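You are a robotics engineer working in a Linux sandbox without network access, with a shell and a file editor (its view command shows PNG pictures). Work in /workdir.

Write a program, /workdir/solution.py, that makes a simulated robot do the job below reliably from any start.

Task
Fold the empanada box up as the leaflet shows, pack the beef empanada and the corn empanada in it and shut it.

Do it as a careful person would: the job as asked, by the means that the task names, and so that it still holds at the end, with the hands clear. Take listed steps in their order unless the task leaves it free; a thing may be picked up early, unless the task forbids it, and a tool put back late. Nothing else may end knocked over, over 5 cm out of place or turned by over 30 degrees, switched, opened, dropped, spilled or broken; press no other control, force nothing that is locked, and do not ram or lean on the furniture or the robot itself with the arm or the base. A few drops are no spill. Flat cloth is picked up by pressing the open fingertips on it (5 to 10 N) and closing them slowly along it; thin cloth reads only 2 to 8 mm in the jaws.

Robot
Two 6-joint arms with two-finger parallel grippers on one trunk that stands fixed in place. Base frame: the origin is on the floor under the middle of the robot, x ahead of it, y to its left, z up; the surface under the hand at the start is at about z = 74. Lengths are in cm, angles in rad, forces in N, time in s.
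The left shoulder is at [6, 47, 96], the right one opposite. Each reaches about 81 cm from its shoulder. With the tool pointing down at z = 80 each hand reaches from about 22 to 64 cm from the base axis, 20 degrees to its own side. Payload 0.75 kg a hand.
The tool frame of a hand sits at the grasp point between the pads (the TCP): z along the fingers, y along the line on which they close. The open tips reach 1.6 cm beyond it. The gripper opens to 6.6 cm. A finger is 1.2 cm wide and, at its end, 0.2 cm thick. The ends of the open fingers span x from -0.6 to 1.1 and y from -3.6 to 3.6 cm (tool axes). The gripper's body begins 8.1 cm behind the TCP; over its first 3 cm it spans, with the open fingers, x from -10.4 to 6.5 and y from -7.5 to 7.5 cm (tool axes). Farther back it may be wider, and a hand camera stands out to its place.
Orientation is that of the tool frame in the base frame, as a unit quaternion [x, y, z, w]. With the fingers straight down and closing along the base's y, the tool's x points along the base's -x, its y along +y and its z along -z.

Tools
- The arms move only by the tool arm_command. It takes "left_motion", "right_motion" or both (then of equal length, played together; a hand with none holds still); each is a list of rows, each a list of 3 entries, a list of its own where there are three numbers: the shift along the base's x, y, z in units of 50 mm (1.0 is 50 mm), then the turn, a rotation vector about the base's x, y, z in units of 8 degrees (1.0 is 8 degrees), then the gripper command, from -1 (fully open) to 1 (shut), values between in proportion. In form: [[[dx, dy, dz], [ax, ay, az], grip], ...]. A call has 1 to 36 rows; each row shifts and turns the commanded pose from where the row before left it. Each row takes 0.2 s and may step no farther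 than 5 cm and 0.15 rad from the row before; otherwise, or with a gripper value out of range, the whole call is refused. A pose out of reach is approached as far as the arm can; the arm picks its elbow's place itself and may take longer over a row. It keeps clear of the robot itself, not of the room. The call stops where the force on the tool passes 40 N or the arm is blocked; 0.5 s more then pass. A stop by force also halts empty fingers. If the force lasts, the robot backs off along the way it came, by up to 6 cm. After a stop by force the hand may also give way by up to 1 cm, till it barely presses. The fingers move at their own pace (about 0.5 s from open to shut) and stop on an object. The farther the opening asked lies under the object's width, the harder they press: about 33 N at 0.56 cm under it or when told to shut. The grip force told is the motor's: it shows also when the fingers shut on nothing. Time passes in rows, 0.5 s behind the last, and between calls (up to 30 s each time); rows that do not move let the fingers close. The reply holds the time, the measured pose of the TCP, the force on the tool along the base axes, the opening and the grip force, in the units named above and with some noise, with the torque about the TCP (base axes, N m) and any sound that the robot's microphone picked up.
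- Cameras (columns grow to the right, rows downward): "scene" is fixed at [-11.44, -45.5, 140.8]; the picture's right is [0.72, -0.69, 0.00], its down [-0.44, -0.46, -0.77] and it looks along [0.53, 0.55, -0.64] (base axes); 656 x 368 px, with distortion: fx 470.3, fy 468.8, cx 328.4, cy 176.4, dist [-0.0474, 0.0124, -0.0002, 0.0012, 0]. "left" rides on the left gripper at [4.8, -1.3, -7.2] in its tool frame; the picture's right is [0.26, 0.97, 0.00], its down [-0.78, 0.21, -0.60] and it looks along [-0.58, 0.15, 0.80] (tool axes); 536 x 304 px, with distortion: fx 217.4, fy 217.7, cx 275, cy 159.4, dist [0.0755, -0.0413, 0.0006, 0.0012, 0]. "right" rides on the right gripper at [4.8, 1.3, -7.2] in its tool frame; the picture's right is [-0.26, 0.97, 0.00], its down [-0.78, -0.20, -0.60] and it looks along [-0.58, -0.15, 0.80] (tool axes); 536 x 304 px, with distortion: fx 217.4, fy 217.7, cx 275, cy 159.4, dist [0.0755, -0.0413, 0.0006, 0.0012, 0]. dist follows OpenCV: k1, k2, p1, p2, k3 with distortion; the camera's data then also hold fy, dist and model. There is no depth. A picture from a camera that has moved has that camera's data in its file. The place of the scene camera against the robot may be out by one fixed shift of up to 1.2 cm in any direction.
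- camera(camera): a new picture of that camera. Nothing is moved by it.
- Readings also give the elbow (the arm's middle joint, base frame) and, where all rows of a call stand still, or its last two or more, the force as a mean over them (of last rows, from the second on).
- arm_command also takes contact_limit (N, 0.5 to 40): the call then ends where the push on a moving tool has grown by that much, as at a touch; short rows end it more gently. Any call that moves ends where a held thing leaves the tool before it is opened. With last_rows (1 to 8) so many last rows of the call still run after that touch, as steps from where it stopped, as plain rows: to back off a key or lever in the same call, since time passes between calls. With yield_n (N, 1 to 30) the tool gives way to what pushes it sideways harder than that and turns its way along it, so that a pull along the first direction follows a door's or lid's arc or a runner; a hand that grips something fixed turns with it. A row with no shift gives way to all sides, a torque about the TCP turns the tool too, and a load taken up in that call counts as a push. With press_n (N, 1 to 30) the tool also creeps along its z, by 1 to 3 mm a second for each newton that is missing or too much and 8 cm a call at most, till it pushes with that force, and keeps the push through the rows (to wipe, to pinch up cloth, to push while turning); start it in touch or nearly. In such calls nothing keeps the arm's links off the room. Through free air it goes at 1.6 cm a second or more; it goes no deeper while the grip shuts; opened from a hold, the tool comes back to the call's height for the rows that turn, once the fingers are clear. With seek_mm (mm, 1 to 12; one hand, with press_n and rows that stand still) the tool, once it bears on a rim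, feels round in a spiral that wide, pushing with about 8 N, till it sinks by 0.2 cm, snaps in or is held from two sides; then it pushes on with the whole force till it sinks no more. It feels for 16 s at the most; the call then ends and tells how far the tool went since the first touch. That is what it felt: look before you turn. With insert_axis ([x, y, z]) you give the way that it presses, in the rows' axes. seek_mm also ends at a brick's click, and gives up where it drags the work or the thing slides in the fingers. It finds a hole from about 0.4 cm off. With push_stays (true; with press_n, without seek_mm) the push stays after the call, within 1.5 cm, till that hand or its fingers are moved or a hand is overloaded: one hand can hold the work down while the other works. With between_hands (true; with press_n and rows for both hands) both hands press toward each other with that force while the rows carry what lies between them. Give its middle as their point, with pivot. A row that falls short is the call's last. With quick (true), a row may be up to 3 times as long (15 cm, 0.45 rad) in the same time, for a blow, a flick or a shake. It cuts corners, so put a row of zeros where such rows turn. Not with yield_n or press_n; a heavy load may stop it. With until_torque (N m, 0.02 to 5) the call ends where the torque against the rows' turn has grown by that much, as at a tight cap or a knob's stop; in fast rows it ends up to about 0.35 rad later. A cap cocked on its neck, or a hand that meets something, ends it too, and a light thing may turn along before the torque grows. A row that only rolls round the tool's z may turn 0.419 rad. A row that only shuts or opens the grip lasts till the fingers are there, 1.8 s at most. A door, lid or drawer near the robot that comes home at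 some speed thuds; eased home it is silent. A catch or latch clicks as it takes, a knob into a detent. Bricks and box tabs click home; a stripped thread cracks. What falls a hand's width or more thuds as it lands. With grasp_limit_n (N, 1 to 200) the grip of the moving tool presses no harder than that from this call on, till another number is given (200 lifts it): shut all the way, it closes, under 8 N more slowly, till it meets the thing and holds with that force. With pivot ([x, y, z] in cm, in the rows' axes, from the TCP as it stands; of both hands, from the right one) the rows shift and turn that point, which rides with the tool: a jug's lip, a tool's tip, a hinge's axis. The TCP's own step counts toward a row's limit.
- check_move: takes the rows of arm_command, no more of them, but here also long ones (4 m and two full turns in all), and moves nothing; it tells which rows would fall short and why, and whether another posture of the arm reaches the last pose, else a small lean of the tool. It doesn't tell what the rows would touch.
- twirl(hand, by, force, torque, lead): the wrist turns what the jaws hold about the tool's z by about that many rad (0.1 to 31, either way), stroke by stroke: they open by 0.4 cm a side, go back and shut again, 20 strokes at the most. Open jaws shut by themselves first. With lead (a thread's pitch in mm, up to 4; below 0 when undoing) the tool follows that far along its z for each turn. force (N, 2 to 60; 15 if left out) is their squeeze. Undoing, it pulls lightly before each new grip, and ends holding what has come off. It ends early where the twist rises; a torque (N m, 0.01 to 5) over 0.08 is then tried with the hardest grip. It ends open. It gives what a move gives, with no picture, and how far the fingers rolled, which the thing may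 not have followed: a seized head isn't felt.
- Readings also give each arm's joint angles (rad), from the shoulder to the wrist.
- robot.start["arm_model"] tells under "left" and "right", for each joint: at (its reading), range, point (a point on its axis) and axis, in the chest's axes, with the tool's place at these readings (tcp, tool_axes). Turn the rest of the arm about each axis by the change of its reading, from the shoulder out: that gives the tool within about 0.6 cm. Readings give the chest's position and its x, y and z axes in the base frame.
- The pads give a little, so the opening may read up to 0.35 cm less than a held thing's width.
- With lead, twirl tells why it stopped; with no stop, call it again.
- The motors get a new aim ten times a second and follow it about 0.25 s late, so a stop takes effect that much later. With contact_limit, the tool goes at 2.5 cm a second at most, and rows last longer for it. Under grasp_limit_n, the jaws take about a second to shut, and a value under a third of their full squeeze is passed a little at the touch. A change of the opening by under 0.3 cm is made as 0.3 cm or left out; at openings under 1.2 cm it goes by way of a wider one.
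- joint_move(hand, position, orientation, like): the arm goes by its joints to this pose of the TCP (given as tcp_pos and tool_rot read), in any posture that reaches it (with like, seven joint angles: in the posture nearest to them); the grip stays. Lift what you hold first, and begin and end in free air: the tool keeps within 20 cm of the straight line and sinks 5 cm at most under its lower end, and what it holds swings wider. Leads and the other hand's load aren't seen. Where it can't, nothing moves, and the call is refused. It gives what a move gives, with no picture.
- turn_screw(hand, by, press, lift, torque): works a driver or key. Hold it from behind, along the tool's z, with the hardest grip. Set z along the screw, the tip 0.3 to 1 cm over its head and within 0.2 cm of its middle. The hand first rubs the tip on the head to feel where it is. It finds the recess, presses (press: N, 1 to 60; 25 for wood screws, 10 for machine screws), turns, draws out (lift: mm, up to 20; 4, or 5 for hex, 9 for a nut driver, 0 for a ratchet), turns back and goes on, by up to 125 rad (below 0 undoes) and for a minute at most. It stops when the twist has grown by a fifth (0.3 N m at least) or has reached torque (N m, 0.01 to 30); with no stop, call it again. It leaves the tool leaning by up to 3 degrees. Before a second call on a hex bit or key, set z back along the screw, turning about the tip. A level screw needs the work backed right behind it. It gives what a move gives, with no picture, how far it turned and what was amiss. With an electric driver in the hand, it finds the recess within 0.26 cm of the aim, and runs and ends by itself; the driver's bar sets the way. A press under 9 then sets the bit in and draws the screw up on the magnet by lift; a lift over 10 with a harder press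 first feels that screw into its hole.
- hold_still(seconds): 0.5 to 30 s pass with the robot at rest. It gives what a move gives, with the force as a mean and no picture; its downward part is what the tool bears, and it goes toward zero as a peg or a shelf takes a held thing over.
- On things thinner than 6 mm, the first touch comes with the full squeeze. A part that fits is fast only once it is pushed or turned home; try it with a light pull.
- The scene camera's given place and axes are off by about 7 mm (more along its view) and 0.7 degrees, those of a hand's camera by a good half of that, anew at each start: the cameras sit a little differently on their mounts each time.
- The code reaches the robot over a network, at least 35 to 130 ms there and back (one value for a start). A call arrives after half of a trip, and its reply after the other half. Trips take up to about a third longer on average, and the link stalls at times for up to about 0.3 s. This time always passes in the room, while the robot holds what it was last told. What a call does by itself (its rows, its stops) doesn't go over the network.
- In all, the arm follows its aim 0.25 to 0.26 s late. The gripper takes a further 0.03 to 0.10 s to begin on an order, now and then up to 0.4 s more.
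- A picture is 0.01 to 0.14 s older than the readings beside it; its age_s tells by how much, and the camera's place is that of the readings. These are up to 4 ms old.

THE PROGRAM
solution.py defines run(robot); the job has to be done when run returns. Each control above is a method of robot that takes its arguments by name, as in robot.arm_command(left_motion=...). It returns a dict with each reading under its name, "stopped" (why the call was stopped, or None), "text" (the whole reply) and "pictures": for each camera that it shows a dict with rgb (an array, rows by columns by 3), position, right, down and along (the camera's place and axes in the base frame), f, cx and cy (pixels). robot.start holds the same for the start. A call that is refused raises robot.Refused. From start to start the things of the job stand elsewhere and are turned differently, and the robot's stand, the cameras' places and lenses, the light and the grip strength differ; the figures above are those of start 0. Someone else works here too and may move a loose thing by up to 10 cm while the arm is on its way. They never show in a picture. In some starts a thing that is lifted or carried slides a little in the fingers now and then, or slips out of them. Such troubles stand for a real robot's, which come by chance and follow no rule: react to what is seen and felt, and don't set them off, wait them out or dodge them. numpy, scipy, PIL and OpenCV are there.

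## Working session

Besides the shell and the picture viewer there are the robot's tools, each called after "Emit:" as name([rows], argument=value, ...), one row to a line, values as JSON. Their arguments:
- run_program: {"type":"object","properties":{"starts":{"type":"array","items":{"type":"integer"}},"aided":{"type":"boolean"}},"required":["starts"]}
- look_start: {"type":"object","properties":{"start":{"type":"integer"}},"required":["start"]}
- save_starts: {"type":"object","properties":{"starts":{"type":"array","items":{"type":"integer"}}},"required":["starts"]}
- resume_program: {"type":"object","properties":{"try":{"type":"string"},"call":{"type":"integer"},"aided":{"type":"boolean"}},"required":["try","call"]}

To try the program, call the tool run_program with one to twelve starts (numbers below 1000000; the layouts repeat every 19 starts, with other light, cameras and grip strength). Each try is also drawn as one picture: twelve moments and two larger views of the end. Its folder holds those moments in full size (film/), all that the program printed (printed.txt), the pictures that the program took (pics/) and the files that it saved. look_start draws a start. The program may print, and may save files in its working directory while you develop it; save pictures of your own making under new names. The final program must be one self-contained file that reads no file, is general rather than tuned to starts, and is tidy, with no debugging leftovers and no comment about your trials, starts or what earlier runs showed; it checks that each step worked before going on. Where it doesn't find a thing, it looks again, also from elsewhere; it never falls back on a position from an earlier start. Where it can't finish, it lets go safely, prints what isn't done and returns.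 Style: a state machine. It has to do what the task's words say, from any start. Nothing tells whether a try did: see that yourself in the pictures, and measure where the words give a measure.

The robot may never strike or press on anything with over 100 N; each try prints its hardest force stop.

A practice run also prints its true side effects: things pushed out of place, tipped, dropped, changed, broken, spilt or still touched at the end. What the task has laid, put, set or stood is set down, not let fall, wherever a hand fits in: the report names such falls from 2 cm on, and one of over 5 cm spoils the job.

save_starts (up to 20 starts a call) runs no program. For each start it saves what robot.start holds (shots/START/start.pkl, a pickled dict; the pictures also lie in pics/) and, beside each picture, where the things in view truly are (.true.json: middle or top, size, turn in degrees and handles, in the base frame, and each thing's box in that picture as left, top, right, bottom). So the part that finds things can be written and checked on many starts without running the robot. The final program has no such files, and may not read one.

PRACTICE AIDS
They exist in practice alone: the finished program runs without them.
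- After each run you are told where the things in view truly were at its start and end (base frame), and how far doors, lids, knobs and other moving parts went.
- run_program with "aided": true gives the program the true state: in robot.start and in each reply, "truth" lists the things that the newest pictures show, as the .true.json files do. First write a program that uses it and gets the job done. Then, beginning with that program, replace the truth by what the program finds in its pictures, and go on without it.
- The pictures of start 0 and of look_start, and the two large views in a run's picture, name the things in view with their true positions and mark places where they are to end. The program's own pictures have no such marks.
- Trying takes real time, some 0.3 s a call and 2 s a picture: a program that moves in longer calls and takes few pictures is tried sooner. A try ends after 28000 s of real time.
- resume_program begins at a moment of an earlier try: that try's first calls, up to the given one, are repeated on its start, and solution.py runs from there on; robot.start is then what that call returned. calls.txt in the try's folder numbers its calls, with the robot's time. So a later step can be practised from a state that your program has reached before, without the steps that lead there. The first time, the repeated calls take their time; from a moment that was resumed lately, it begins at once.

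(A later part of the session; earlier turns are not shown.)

Emit:
resume_program(try="020_start0", call=26, aided=true)

```text
start 0: the program crashed; ended at 697 s after 175 calls; force stops 0; side effects: ebox is still touched; picture: runs/035_start0/film.png
truly, at the start (base frame, cm): empanada box middle [41.8, 21.8, 74.1], turned 164.0 degrees; beef empanada middle [34.4, -21.6, 76.1], turned 32.0 degrees; empanada box inside top [41.7, 21.7, 74.3], turned 164.0 degrees; corn empanada middle [38.7, -30.7, 76.1], turned 17.0 degrees; serving board middle [36.5, -26.1, 74.4], turned 25.0 degrees; empanada box lid flap middle [34.0, -5.3, 74.1], turned to 0.0 degrees (shut 90.0, open 0.0); empanada box left lid wing middle [45.4, 0.4, 74.1], turned to 0.0 degrees (shut 90.0, open 0.0); empanada box lid middle [36.5, 3.3, 74.1], turned to 0.0 degrees (shut 90.0, open 0.0); empanada box right back ear middle [29.1, 15.2, 74.1], turned to 0.0 degrees (shut 90.0, open 0.0); empanada box back wall middle [39.1, 12.3, 74.1], turned to -0.0 degrees (shut 90.0, open 0.0); empanada box right lid wing middle [27.3, 5.6, 74.1], turned to 0.0 degrees (shut 90.0, open 0.0); empanada box right side middle [31.8, 24.7, 74.1], turned to 0.0 degrees (shut 90.0, open 0.0); empanada box left back ear middle [49.1, 9.5, 74.1], turned to 0.0 degrees (shut 90.0, open 0.0); empanada box left side middle [51.8, 19.0, 74.1], turned to 0.0 degrees (shut 90.0, open 0.0); empanada box front wall middle [44.5, 31.4, 74.1], turned to -0.0 degrees (shut 90.0, open 0.0); empanada box right front ear middle [34.6, 34.5, 74.1], turned to -0.0 degrees (shut 90.0, open 0.0)
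truly, at the end (base frame, cm): empanada box middle [30.5, 17.7, 74.1], turned -178.0 degrees; empanada box inside top [30.5, 17.5, 74.3], turned -178.0 degrees; corn empanada middle [38.7, -30.7, 76.1], turned 17.0 degrees; empanada box inner wall middle [30.0, 32.7, 74.9], turned to 0.3 degrees (shut 90.0, open 0.0); empanada box back wall middle [30.8, 7.8, 74.2], turned to 0.1 degrees (shut 90.0, open 0.0); empanada box right back ear middle [24.6, 9.0, 76.6], turned to 61.6 degrees (shut 90.0, open 0.0); empanada box wall top middle [30.1, 30.2, 74.6], turned to 0.3 degrees (shut 90.0, open 0.0); empanada box left back ear middle [36.8, 9.8, 76.7], turned to 72.0 degrees (shut 90.0, open 0.0); empanada box right side middle [22.1, 17.4, 76.4], turned to 83.4 degrees (shut 90.0, open 0.0); empanada box front wall middle [30.2, 27.6, 74.4], turned to 5.4 degrees (shut 90.0, open 0.0); empanada box left side middle [38.9, 18.0, 76.4], turned to 82.0 degrees (shut 90.0, open 0.0); empanada box left front ear middle [36.0, 26.1, 76.8], turned to 72.3 degrees (shut 90.0, open 0.0); empanada box right front ear middle [24.5, 25.7, 76.7], turned to 72.2 degrees (shut 90.0, open 0.0); empanada box lid middle [31.1, -1.6, 74.2], turned to -0.1 degrees (shut 90.0, open 0.0); empanada box right lid wing middle [21.7, -2.2, 74.2], turned to 0.1 degrees (shut 90.0, open 0.0); empanada box left lid wing middle [40.5, -1.6, 74.2], turned to 0.2 degrees (shut 90.0, open 0.0)
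truly, parts that move: empanada box lid flap turns from 90 (shut) to 0 (open) degrees: 0 at the start, 0 to 0.7 on the way, 0.7 at the end; empanada box left lid wing turns from 90 (shut) to 0 (open) degrees: 0 at the start, 0 to 0.2 on the way, 0.2 at the end; empanada box lid turns from 90 (shut) to 0 (open) degrees: 0 at the start, -0.2 to 2 on the way, -0.1 at the end; empanada box right back ear turns from 90 (shut) to 0 (open) degrees: 0 at the start, -11.2 to 122.6 on the way, 61.6 at the end; empanada box back wall turns from 90 (shut) to 0 (open) degrees: -0 at the start, -2.1 to 1.2 on the way, 0.1 at the end; empanada box right lid wing turns from 90 (shut) to 0 (open) degrees: 0 at the start, 0 to 0.1 on the way, 0.1 at the end; empanada box right side turns from 90 (shut) to 0 (open) degrees: 0 at the start, 0 to 140.5 on the way, 83.4 at the end; empanada box left back ear turns from 90 (shut) to 0 (open) degrees: 0 at the start, -3.6 to 121.7 on the way, 72 at the end
Traceback (most recent call last):
  File "solution.py", line 6, in run
    for n in('front ear-','back ear-','back ear+','front ear+','front'): do(g,n)
                                                                         ~~^^^^^
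  File "/workdir/exp.py", line 36, in do
    arm,holder,way=begin(g,job,s); job.perform(g,arm,holder,way)
                                   ~~~~~~~~~~~^^^^^^^^^^^^^^^^^^
  File "/workdir/src/f_steps.py", line 260, in perform
    rig.play(path)
    ~~~~~~~~^^^^^^
  File "/workdir/devtools.py", line 56, in play
    if err: raise err
            ^^^^^^^^^
  File "/workdir/devtools.py", line 47, in play
    try: super().play(*paths,**kw)
         ~~~~~~~~~~~~^^^^^^^^^^^^^
  File "/workdir/src/c_motion.py", line 173, in play
    raise Trouble(self.reply['stopped'] or 'a move fell short')
sol.Trouble: stopped in row 5 (left hand): the held thing left the tool; the commanded pose is now the measured one
```

```bash
cd /workdir; ./ll 300 | grep -v 'finish\|begin\|look . ok\|move_box' | cut -c1-200
```

```text
/workdir/runs/035_start0
MOVE left [-0.0, 5.0, 0.3] True [42.1, 21.9, 164.1] -> [40.6, 17.9, 164.1] 3
JOB back ear+ 0.64 right (0, 0, -1, 14) hold [3.3, 2.1, 0.3] -18 [0.2, 0.3, -1.0]
41 touch_down |r e[0.05,-0.12,-0] 0.4 F[1,5,5] | 41.1,18.7,164 
42 lift_edge |r e[0.03,-0.64,0.4] 2.1 F[1,15,6] |l e[0.14,-0.29,-0.1] 0.2 F[4,-5,28] | 41.2,18.7,164 Eb+=48
43 lift_edge |r e[0.09,-0.08,0.14] 0.4 F[-2,-12,-2] |l e[0.14,-0.28,-0.09] 0.2 F[2,-2,28] | 41.2,18.7,164 Eb+=20
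44 perform |r e[-0.14,-0.15,0.07] 0.6 F[-0,7,3] o0.18/33 | 41.2,18.7,164 Eb+=56
45 perform |r e[-0.27,-0.18,0.16] 0.8 F[3,-8,-6] o0.18/33 | 41.2,18.7,164 S+=16 Eb+=57
46 perform |r e[0.1,0.03,0.07] 0.3 F[-0,-11,1] | 41.2,18.7,164 S+=5.9 Eb+=0
47 wait 41.2,18.7,164 
48 perform |r e[-0,0.07,0.08] 0.2 F[1,-1,-3] | 41.3,18.7,164 S+=12 Eb+=9
MOVE left [-0.0, 5.0, 0.3] True [41.5, 18.9, 164.0] -> [44.5, 20.9, 164.0] 3
JOB side+ 0.86 left (-5.7, 0, -1, 22) hold [-3.3, 13.7, 0.3] 40 [-0.0, -0.6, -0.8]
68 touch_down |l e[0.01,-0.06,0.04] 0.3 F[3,-1,7] | 43.6,19.7,165 
69 perform |l e[-0.02,-0.16,-0.25] 0.2 F[10,-3,6] | 43.6,19.7,165 F=0.5 S+=138 Ef+=-3.1 Eb+=-2.5
70 wait 43.6,19.7,164 S+=140 Ef+=-9 Eb+=-11
71 perform |l e[0.05,0.1,-0.01] 0.6 F[0,0,-3] | 43.7,19.7,164 S+=84 Ef+=-0.6 Eb+=-1.0
MOVE left [8.2, 3.5, 1.8] False [44.1, 20.0, 164.3] -> [33.6, 18.0, 174.3] 8
JOB back ear- 1.00 right (0, 0, 1, 26) hold [-3.3, 2.1, 0.3] 31 [0.0, 0.5, -0.9]
92 touch_down |r e[0,0.06,0.04] 0.2 F[5,6,7] | 33.3,17.8,174 
93 lift_edge |r e[-0.07,-0.81,0.67] 2.1 F[4,14,5] |l e[-0.07,-0.23,-0.03] 0.5 F[9,-8,28] | 33.3,17.8,175 Eb-=53
94 lift_edge |r e[-0.19,-0.21,0.55] 0.7 F[-3,-5,-1] |l e[-0.07,-0.23,-0.02] 0.5 F[6,-4,26] | 33.3,17.8,175 S-=0.8 Eb-=23
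95 perform |r e[-0.16,-0,0.12] 0.2 F[3,6,2] o0.18/33 | 33.4,17.7,175 S-=0.7 Eb-=56
96 perform |r e[0.06,0.03,0.18] 0.9 F[1,12,3] o0.18/33 | 33.3,17.7,174 S-=17 Eb-=58
97 perform |r e[0.15,0.09,0.21] 0.4 F[-3,-5,2] | 33.3,17.7,174 S-=12 Eb-=-0.8
98 wait 33.4,17.7,174 S-=10 Eb-=-0.7
99 perform |r e[-0.05,-0.11,0.12] 0.3 F[-0,0,-2] | 33.4,17.7,174 S-=11 Eb-=9
JOB side- 0.80 left (5.7, 30, 1, 22) hold [-0.0, 16.6, 0.3] -18 [-0.0, -0.3, -1.0]
110 touch_down |l e[-0.03,-0.23,-0.02] 0.4 F[-0,-0,7] | 33.4,17.7,174 
111 perform |l e[0.6,0.02,0.24] 1.1 F[-9,4,1] | 33.4,17.7,174 F=0.6 S-=136 Ef-=-1.9 Eb-=-1.2
112 wait 33.4,17.7,174 S-=137 Ef-=-3.6 Eb-=-3.6
113 perform |l e[-0.21,-0.13,0.07] 0.4 F[0,-0,-3] | 33.4,17.7,174 S-=82 Ef-=-1.1 Eb-=6
JOB front ear- 1.00 left (0, -1) hold [3.3, 13.7, 0.3] 5 [-0.1, -0.0, -1.0]
124 perform |l e[0.12,-0.15,0.03] 0.2 F[-0,0,5] o0.18/33 | 33.4,17.7,174 S-=86 Ef-=-1.3
125 perform |l e[0.27,0.06,0.09] 0.7 F[7,-3,2] o0.18/34 | 33.4,17.7,174 S-=87 Ef-=122
126 wait 33.4,17.7,174 S-=86
127 perform |l e[-0.12,-0.05,0.12] 0.1 F[-1,0,-2] o2.99/0 | 33.4,17.7,174 S-=82 Ef-=73
JOB back ear- 1.00 left (0, 1) hold [-0.0, 25.3, 0.3] 5 [0.0, 0.1, -1.0]
138 perform |l e[0.03,-0.15,-0.02] 0.3 F[3,-3,1] o0.18/32 | 33.4,17.7,174 S-=87 Ef-=72
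139 perform |l e[0.13,-0.2,0] 0.4 F[-1,2,-3] o0.18/32 | 33.4,17.7,174 Eb-=122
140 wait 33.5,17.7,174 z0.2 B=-2.1 L=2.0 S-=86
141 perform |l e[-0.08,0.12,0.14] 0.2 F[0,0,-3] o2.99/0 | 33.5,17.7,174 B=-0.7 L=0.6 S-=82 Eb-=72
MOVE left [8.2, 3.5, 1.8] False [33.8, 17.9, 174.4] -> [38.3, 23.9, 184.4] 4
JOB back ear+ 1.00 left (0, 1) hold [-0.0, 25.3, 0.3] -18 [-0.0, -0.3, -1.0]
161 perform |l e[-0.07,-0.05,-0] 0.4 F[1,1,6] o0.18/33 | 38.3,23.5,-177 S+=88 Eb+=0
162 perform |l e[0.01,-0.03,0.04] 0.2 F[-1,5,-3] o0.18/33 | 38.3,23.5,-177 B=-1.1 L=0.9 S+=87 Eb+=122
163 wait 38.3,23.5,-177 z0.1 B=-1.7 Fl=0.5 Eb+=123
164 perform |l e[-0.08,0.09,0.13] 0.3 F[-0,-1,-4] o2.99/0 | 38.3,23.5,-177 B=-0.6 L=0 Fl=0.7 S+=84 Eb+=73
JOB front ear+ 1.00 left (0, -1) hold [3.3, 16.6, 0.3] 20 [-0.2, -0.3, -0.9]
175 perform |l e[0.05,-0.07,-0.01] 0.1 F[1,1,2] o0.18/33 | 38.4,23.5,-177 S+=86 Ef+=-1.2
176 perform |l e[-0.06,-0.06,-0] 0.3 F[4,-3,1] o0.18/33 | 38.4,23.5,-177 B=0 S+=87 Ef+=121
177 wait 38.4,23.5,-177 Ef+=122
178 perform |l e[-0.06,0.04,0.01] 0.5 F[-0,0,-2] o2.99/0 | 38.4,23.5,-177 S+=84 Ef+=72
MOVE left [-8.2, 3.5, 1.8] False [38.7, 23.8, 183.2] -> [31.2, 17.8, 183.2] 6
JOB top 0.94 left (0, 0, 1, 22) hold [2.0, 3.5, 0.3] 40 [0.0, -0.6, -0.8]
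198 touch_down |l e[0.29,-0.2,-0.02] 0.4 F[2,-2,10] | 30.4,17.9,-177 z0.1 t1 B=1.2
199 lift_edge |l e[0.35,0.25,-0.08] 1.2 F[1,-3,-4] |r e[-0.36,0.35,-0.02] 0.7 F[2,7,24] | 30.5,17.7,-178 F=26 T=12 I=10 B=0 S+=84 Eb+=62
200 lift_edge |l e[0.15,-0.02,-0] 0.3 F[-1,1,1] |r e[-0.36,0.33,-0.01] 0.5 F[-0,3,23] | 30.5,17.7,-178 F=7 T=0 I=0.6 S+=83
201 perform |l e[-0,0,-0] 0.0 F[-1,0,-2] | 30.5,17.7,-178 F=5.4 I=0 stopped in row 5 (left hand): the held thing left the tool; the commanded pose is now the measured one TROUBLE stopped in row 5 (lef
    try: super().play(*paths,**kw)
         ~~~~~~~~~~~~^^^^^^^^^^^^^
  File "/workdir/src/c_motion.py", line 173, in play
    raise Trouble(self.reply['stopped'] or 'a move fell short')
sol.Trouble: stopped in row 5 (left hand): the held thing left the tool; the commanded pose is now the measured one
```

View /workdir/runs/035_start0/film.png

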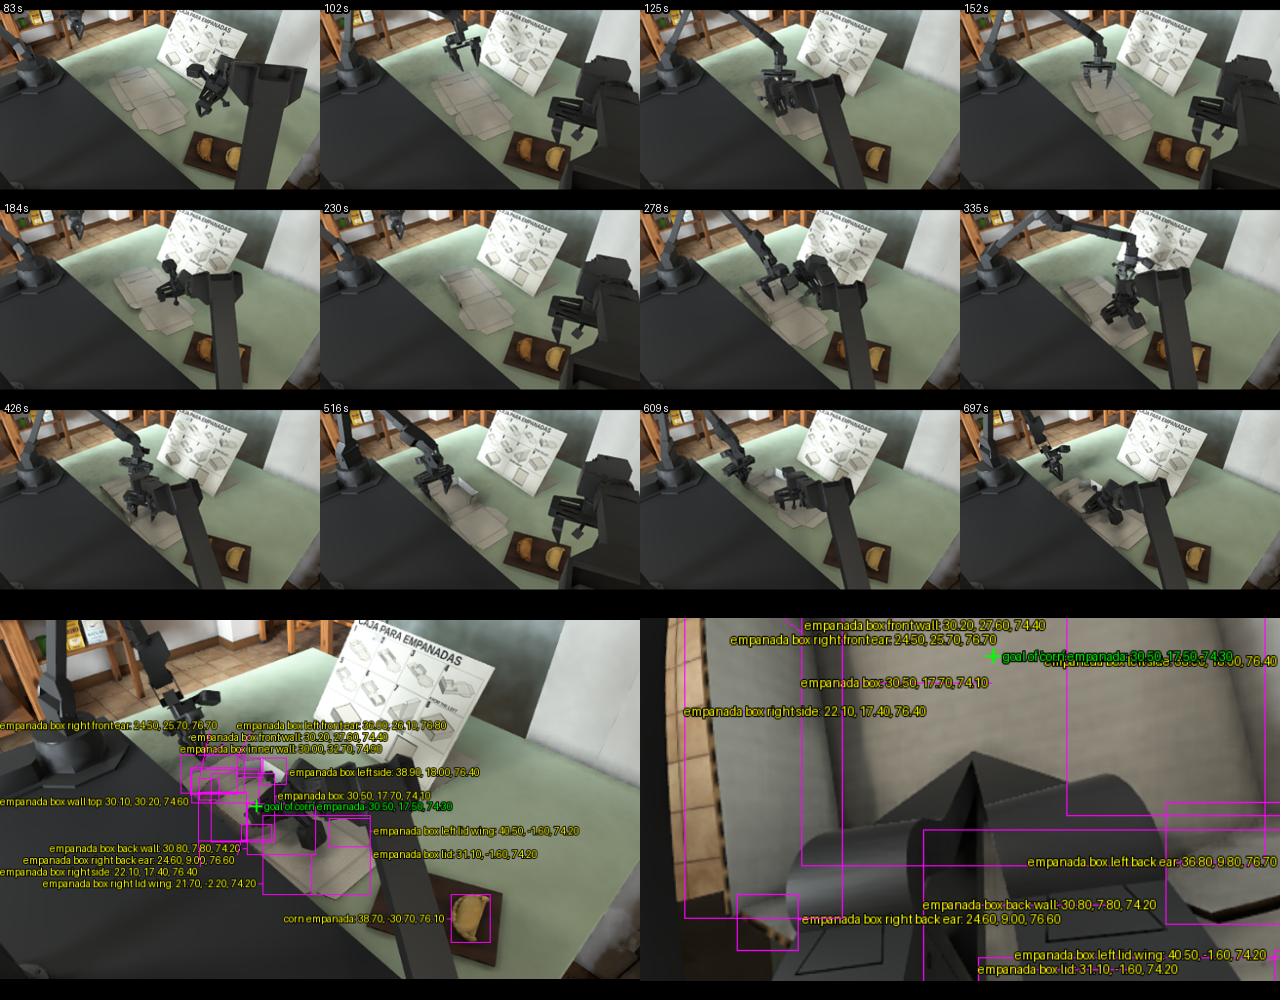

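```bash
cd /workdir; cat src/b_vision.py
```

```text
# ---------------------------------------------------------------- seeing

OUTLINE_EDGE, CUT_EDGE, CREASE = 0, 1, 2


class View:
    """An undistorted picture with its colour features and the camera's given pose."""

    def __init__(self, picture):
        u, _, v = np.linalg.svd(np.column_stack([picture[k] for k in ('right', 'down', 'along')]))
        self.R, self.t = u @ v, vec(picture['position'])
        self.focal = vec(picture['f'], picture.get('fy', picture['f']))
        self.centre = vec(picture['cx'], picture['cy'])
        matrix = np.column_stack([np.diag([*self.focal, 1])[:, :2], [*self.centre, 1]])
        self.rgb = cv2.undistort(picture['rgb'], matrix, vec(picture.get('dist', [0] * 5))).astype(np.float32)
        self.size = vec(self.rgb.shape[1::-1])
        log = np.log(cv2.GaussianBlur(self.rgb, (0, 0), 0.6) + 6)
        self.pink = log @ np.float32([0.6, -1, 0.4])
        self.light = log.mean(-1)
        self.brown = log[..., 0] - log[..., 2]
        self.features = np.dstack([self.pink, self.light, self.brown])
        self.dark = min(4.3, np.percentile(self.light, 75) - 0.8)
        self.split = self.card_table_split()
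        self.classify()

    def card_table_split(self):
        """The pinkness halfway between the green table's and the card's."""
        split, pink = -0.062, self.pink[(self.light > self.dark + 0.3) & (self.brown < 0.45)]
        for _ in range(3):
            near = pink[np.abs(pink - split) < 0.1]
            table, card = near[near < split], near[near > split]
            if min(len(table), len(card)) > 1500:
                split = np.clip((np.median(table) + np.median(card)) / 2, -0.095, -0.03)
        return split

    def classify(self):
        """How much each pixel looks like the table, like card or paper, like food, and like the board or food."""
        def above(image, level, width):
            return np.clip((image - level) / width + 0.5, 0, 1)

        green = (self.pink < self.split) & (self.light > self.dark) & (self.brown < 0.45)
        self.warm = self.brown - (np.median(self.brown[green]) if green.sum() > 500 else 0.15)
        bright, pinkish = above(self.light, self.dark, 0.2), above(self.pink, self.split, 0.03)
        plain = 1 - above(self.warm, 0.25, 0.1)
        self.table, self.pale = bright * plain * (1 - pinkish), bright * plain * pinkish
        self.food = above(self.warm, 0.42, 0.1) * above(self.light, self.dark - 0.4, 0.2)
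        self.wood = np.maximum(self.food, (1 - bright) * pinkish * above(self.warm, 0.1, 0.1))

    def blank_out(self, mask):
        """Make these pixels count as showing nothing."""
        for image in (self.features, self.table, self.pale, self.food, self.wood):
            image[mask > 0] = 0

    def project(self, points, R, t):
        c = (points - t) @ R
        return self.centre + self.focal * c[..., :2] / np.maximum(c[..., 2:], 0.3), c[..., 2]

    def rays(self, pixels, R):
        return np.column_stack([(pixels - self.centre) / self.focal, np.ones(len(pixels))]) @ R.T

    def sample(self, image, pixels):
        """Image values at these pixels; NaN outside the picture."""
        grid = np.clip(pixels, -9, 9999).astype(np.float32).reshape(len(pixels), -1, 2)
        values = cv2.remap(image, grid, None, cv2.INTER_LINEAR, borderValue=(np.nan,) * 4)
        return values.reshape(pixels.shape[:-1] + image.shape[2:])

    def edge_geometry(self, points, along, outward, R, t):
        """Pixels and picture normals of edge points, and how they move along these with the point."""
        pixels, depth = self.project(points, R, t)
        tangent = unit(self.project(points + 0.02 * along, R, t)[0] - pixels)
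        normal = np.column_stack([-tangent[:, 1], tangent[:, 0]])
        away = self.project(points + 0.02 * outward, R, t)[0] - pixels
        normal *= np.sign((normal * away).sum(1) + 1e-12)[:, None]
        gain = normal * self.focal / depth[:, None]
        gain = np.column_stack([gain, -(gain * (pixels - self.centre) / self.focal).sum(1)]) @ R.T
        return pixels, normal, gain


class Marks:
    """The box's edges that a camera at R, t (box frame) should see, and their derivatives."""

    def __init__(self, view, R, t, angles):
        frames = panel_frames(angles)
        axes = frames[0][EDGE_PANEL]
        points = apply(axes, EDGE_POINT) + frames[1][EDGE_PANEL]
        along, out, normal = apply(axes, EDGE_ALONG), apply(axes, EDGE_OUT), axes[:, :, 2]
        distance, ray = norm(points - t, axis=1), unit(points - t)
        pixel_size = distance / view.focal[0]
        aside = unit(np.cross(ray, along))
        aside *= np.sign((aside * out).sum(1) + 1e-9)[:, None]
        pixels, depth = view.project(points, R, t)
        _, other = first_panel(frames, t, ray, EDGE_PANEL)
        seen = ((depth > 2) & (pixels > 4).all(1) & (pixels < view.size - 5).all(1)
                & (np.abs((ray * along).sum(1)) < 0.97) & (other > distance - 0.35))
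        corner = points + normal * HALF * np.sign((aside * normal).sum(1))[:, None]
        face = points - normal * HALF * np.sign((ray * normal).sum(1))[:, None]
        on_card = first_panel(frames, t, corner + 2.5 * aside * pixel_size[:, None] - t)[0] >= 0
        outline = seen & ~on_card
        cut = (seen & on_card & (EDGE_HINGE < 0) & (-(ray * out).sum(1) * 2 * HALF > 1.2 * pixel_size)
               & (points[:, 2] > 0.6))
        crease = (seen & on_card & (EDGE_HINGE == EDGE_PANEL) & (np.abs(angles[EDGE_PANEL]) < 0.12)
                  & (np.abs((ray * normal).sum(1)) > 0.3) & ~MOVED_BY[EDGE_PANEL, INDEX['front']])
        chosen = np.concatenate([np.flatnonzero(mask) for mask in (outline, cut, crease)])
        points = np.concatenate([corner[outline], points[cut], face[crease]])
        self.kind = np.repeat([OUTLINE_EDGE, CUT_EDGE, CREASE], [outline.sum(), cut.sum(), crease.sum()])
        self.panel = EDGE_PANEL[chosen]
        self.pixels, self.normal, gain = view.edge_geometry(points, along[chosen], aside[chosen], R, t)
        pivots, hinge_axes = apply(frames[0], HINGE) + frames[1], apply(frames[0], AXIS)
        by_hinge = np.einsum('nk,njk->nj', gain, np.cross(hinge_axes, points[:, None] - pivots))
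        self.jacobian = np.column_stack([-gain, -np.cross(points - t, gain), by_hinge * MOVED_BY[self.panel]])
        self.view = view

    def responses(self, reach):
        """How well each mark's kind of edge shows at each offset along its normal, and where it is hidden."""
        view, pad = self.view, 6
        steps = np.arange(-reach - pad, reach + pad + 1)
        tangent = self.normal[:, ::-1] * [1, -1]
        pixels = (self.pixels[:, None, None] + steps[:, None, None] * self.normal[:, None, None]
                  + vec(-2, 0, 2)[:, None] * tangent[:, None, None])
        values = view.sample(view.features, pixels)
        dark = ~(values[..., 1].min(2) > view.dark)
        pink, light, brown = np.moveaxis(np.nan_to_num(values.mean(2)), -1, 0)

        def at(profile, *offsets):
            return np.mean([profile[:, pad + k:profile.shape[1] - pad + k] for k in offsets], 0)

        def cardlike(pinkness):
            return np.clip((pinkness - view.split) / 0.03 + 0.5, 0, 1)

        outline = ((at(pink, -1, -2) - at(pink, 1, 2)) / 0.05
                   * cardlike(at(pink, -2, -3)) * (1 - cardlike(at(pink, 3, 4))))
        cut = (at(brown, -1, 0, 0, 1) - np.maximum(at(brown, 4), at(brown, -4))) / 0.06
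        crease = ((np.minimum(at(light, 4, 5), at(light, -4, -5)) - at(light, -1, 0, 0, 1)) / 0.03
                  * cardlike(at(pink, 0)))
        hidden = at(dark, -5, -3, 3, 5) > 0
        return np.choose(self.kind[:, None], [outline, cut, crease]) * ~hidden, hidden

    def search(self, reach):
        """Find each mark's edge within `reach` pixels; sets its offset and weight."""
        response, hidden = self.responses(reach + 1)
        steps, middle = np.arange(-reach, reach + 1), response[:, 1:-1]
        peak = (middle >= response[:, :-2]) & (middle > response[:, 2:]) & (middle > 0.6)
        score = peak * (np.minimum(middle, 1.5) * np.exp(-1.4 * (steps / reach)**2) + 0.01 * middle)
        best, n = score.argmax(1), np.arange(len(score))
        a, b, c = (response[n, best + k] for k in range(3))
        self.offset = (steps[best] + 0.5 * (a - c) / np.minimum(a - 2 * b + c, -1e-6)
                       - 0.9 * (self.kind == OUTLINE_EDGE))
        self.weight = (score[n, best] > 0) * np.clip(b / 1.5, 0, 1) * vec(1, 0.7, 0.7)[self.kind]
        self.hidden = hidden[:, reach + 1]


def robust_step(jacobian, offset, weight, scale, prior_information, prior_offset):
    """One robust least-squares step, and the information that the measurements carry."""
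    step = np.zeros(jacobian.shape[1])
    for width in (2, 1, 1, 1, 1):
        w = weight / (1 + ((offset - jacobian @ step) / (scale * width))**2) / (2 * scale)**2
        information = jacobian.T @ (jacobian * w[:, None])
        step = np.linalg.solve(information + prior_information,
                               jacobian.T @ (w * offset) - prior_information @ prior_offset)
    return step, information


def fit_box(view, R, t, angles, covariance, start=None, reaches=(24, 16, 10, 6, 4, 3, 3)):
    """Change of the camera's pose (box frame) and of the hinges that lays the model on the picture."""
    prior = np.linalg.inv(covariance)
    change = np.zeros(len(prior)) if start is None else start.copy()
    for reach in reaches:
        marks = Marks(view, turn(change[3:6]) @ R, t + change[:3], angles + change[6:])
        if len(marks.kind) < 10:
            return None
        marks.search(reach)
        step, information = robust_step(marks.jacobian, marks.offset, marks.weight, max(0.7, reach / 5),
                                        prior, change)
        change += step
    marks.matched = (marks.weight > 0) & (np.abs(marks.offset - marks.jacobian @ step) < 1.8)
    return change, np.linalg.inv(information + prior), marks


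def fit_mount(view, R, t):
    """Shift and turn of a hand camera from its given pose R, t (tool frame), from the open fingertips."""
    corners = vec([-0.49, 3.35, 0.07], [-0.08, 3.28, 1.67], [0.91, 3.3, 1.67], [1.48, 3.3, 0.07])
    shares = np.linspace(0.15, 0.85, 6)[:, None]
    points = np.concatenate([a + (b - a) * shares for a, b in zip(corners, corners[1:])])
    along = np.repeat(np.diff(corners, axis=0), len(shares), 0)
    outward = np.cross(along, EY)
    points, along, outward = (np.concatenate([v, v * [1, -1, 1]]) for v in (points, along, outward))
    prior, change, grey = np.diag(vec([0.3] * 3 + [0.004] * 3)**-2), np.zeros(6), view.rgb.mean(-1)
    for reach in (22, 14, 8, 4, 3):
        pixels, normal, gain = view.edge_geometry(points, along, outward, turn(change[3:]) @ R, t + change[:3])
        steps = np.arange(-reach - 2, reach + 3)
        profile = np.nan_to_num(view.sample(grey, pixels[:, None] + steps[:, None] * normal[:, None]))
        rise = (profile[:, 3:-1] - profile[:, 1:-3]) * (profile[:, 4:] + 8 > 1.35 * (profile[:, :-4] + 8))
        rise *= profile[:, :-4] < 95
        best, n = np.clip(rise.argmax(1), 1, 2 * reach - 1), np.arange(len(rise))
        a, b, c = (rise[n, best + k] for k in (-1, 0, 1))
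        offset = best - reach + np.clip(0.5 * (a - c) / np.minimum(a - 2 * b + c, -1e-6), -1, 1)
        jacobian = np.column_stack([-gain, -np.cross(points - t - change[:3], gain)])
        step, information = robust_step(jacobian, offset, (b > 12) * 1.0, max(0.6, reach / 5), prior, change)
        change += step
    matched = (b > 12) & (np.abs(offset - jacobian @ step) < 1.2)
    return (change, np.linalg.inv(information + prior)) if matched.sum() >= 28 else None


class Belief:
    """A Kalman filter over the arms' and cameras' errors, the box's pose and its hinge angles."""

    ARM = {'left': 0, 'right': 22}
    OFFSETS, SAG, BASE, MOUNT = np.arange(6), np.arange(6, 10), np.arange(10, 16), np.arange(16, 22)
    SCENE, BOX, HINGES = np.arange(44, 50), np.arange(50, 56), np.arange(56, 56 + COUNT)
    PICTURE_NOISE = np.diag(vec([0.08] * 3 + [0.004] * 3 + [0.002] * COUNT)**2)

    def __init__(self):
        arm = ([0.02] * 3 + [0.06] * 3 + [0.001, 0.002, 0.015, 0.015]
               + [0.4] * 3 + [0.008] * 3 + [0.3] * 3 + [0.004] * 3)
        self.spread = np.diag(vec(2 * arm + [0.9] * 3 + [0.009] * 3 + [1e-3] * (6 + COUNT))**2)
        self.mean = np.zeros(len(self.spread))
        self.mean[self.BOX[2]] = TABLE
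        self.has_box = False

    @property
    def angles(self):
        return self.mean[self.HINGES]

    @property
    def pose(self):
        return self.mean[self.BOX[[0, 1, 5]]]

    def angle(self, name):
        return deg(self.angles[INDEX[name]])

    def box(self, state=None):
        """The box frame's origin and axes."""
        x, y, z, roll, pitch, yaw = (self.mean if state is None else state)[self.BOX]
        return vec(x, y, z), turn_z(yaw) @ turn(vec(roll, pitch, 0))

    def take_over(self, other):
        self.mean, self.spread, self.has_box = other.mean, other.spread, other.has_box

    def reset(self, indices, mean, deviation):
        self.mean[indices] = mean
        self.spread[indices, :] = self.spread[:, indices] = 0
        self.spread[indices, indices] = np.square(deviation)

    def expect_box(self, x, y, yaw, shift, twist):
        self.has_box = True
        self.reset(self.BOX, [x, y, TABLE, 0, 0, yaw], [shift, shift, 0.01, 0.002, 0.002, twist])

    def loosen_box(self, shift, twist):
        self.expect_box(*self.pose, shift, twist)

    def expect_angle(self, name, degrees, deviation):
        self.reset(self.HINGES[[INDEX[name]]], rad(degrees), rad(deviation))

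    def joint_errors(self, hand, q, state):
        sag = np.concatenate([[0], state[self.ARM[hand] + self.SAG], [0]])
        return state[self.ARM[hand] + self.OFFSETS] + sag * gravity_torques(hand, q)

    def tool(self, hand, q, state=None):
        """Where the tool truly is at these joint readings."""
        state = self.mean if state is None else state
        base = state[self.ARM[hand] + self.BASE]
        p, R = linkage(hand, q + self.joint_errors(hand, q, state))[:2]
        return shoulder(hand) + base[:3] + turn(base[3:]) @ (p - shoulder(hand)), turn(base[3:]) @ R

    def joints(self, hand, p, R, sag=True):
        """The joint readings that truly put the tool there."""
        base = self.mean[self.ARM[hand] + self.BASE]
        q = inverse(hand, shoulder(hand) + (p - shoulder(hand) - base[:3]) @ turn(base[3:]), turn(-base[3:]) @ R)
        if sag and np.isfinite(q).all():
            return q - self.joint_errors(hand, q, self.mean)
        return q - self.mean[self.ARM[hand] + self.OFFSETS]

    def camera(self, view, state=None):
        """The true axes and place of the camera that took this view."""
        state = self.mean if state is None else state
        if view.camera == 'scene':
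            return turn(state[self.SCENE[3:]]) @ view.R, view.t + state[self.SCENE[:3]]
        p, R = self.tool(view.camera, view.joints, state)
        mount = state[self.ARM[view.camera] + self.MOUNT]
        return R @ turn(mount[3:]) @ view.mount[0], p + R @ (view.mount[1] + mount[:3])

    def camera_on_box(self, view, state=None):
        (R, t), (origin, axes) = self.camera(view, state), self.box(state)
        return axes.T @ R, (t - origin) @ axes

    def prediction(self, view):
        """The camera's pose in the box frame, and the derivatives and covariance of it and the hinges."""
        R, t = self.camera_on_box(view)
        jacobian = np.zeros((6 + COUNT, len(self.mean)))
        jacobian[6:, self.HINGES] = np.eye(COUNT)
        own = self.SCENE if view.camera == 'scene' else self.ARM[view.camera] + np.arange(22)
        for k in (*own, *self.BOX):
            state = self.mean.copy()
            state[k] += 1e-5
            R2, t2 = self.camera_on_box(view, state)
            jacobian[:6, k] = np.concatenate([t2 - t, rotvec(R2 @ R.T)]) / 1e-5
        return R, t, jacobian, jacobian @ self.spread @ jacobian.T + self.PICTURE_NOISE

    def absorb(self, jacobian, before, change, after):
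        """Take in a fit that moved a prediction by `change` and narrowed it from `before` to `after`."""
        gain = self.spread @ jacobian.T @ np.linalg.inv(before)
        self.mean = self.mean + gain @ change
        spread = self.spread - gain @ (before - after) @ gain.T
        self.spread = (spread + spread.T) / 2

    def calibrate_mount(self, view):
        fit = fit_mount(view, *view.mount)
        if fit is not None:
            indices = self.ARM[view.camera] + self.MOUNT
            self.mean[indices] = fit[0]
            self.spread[np.ix_(indices, indices)] = fit[1]
        return fit is not None
```

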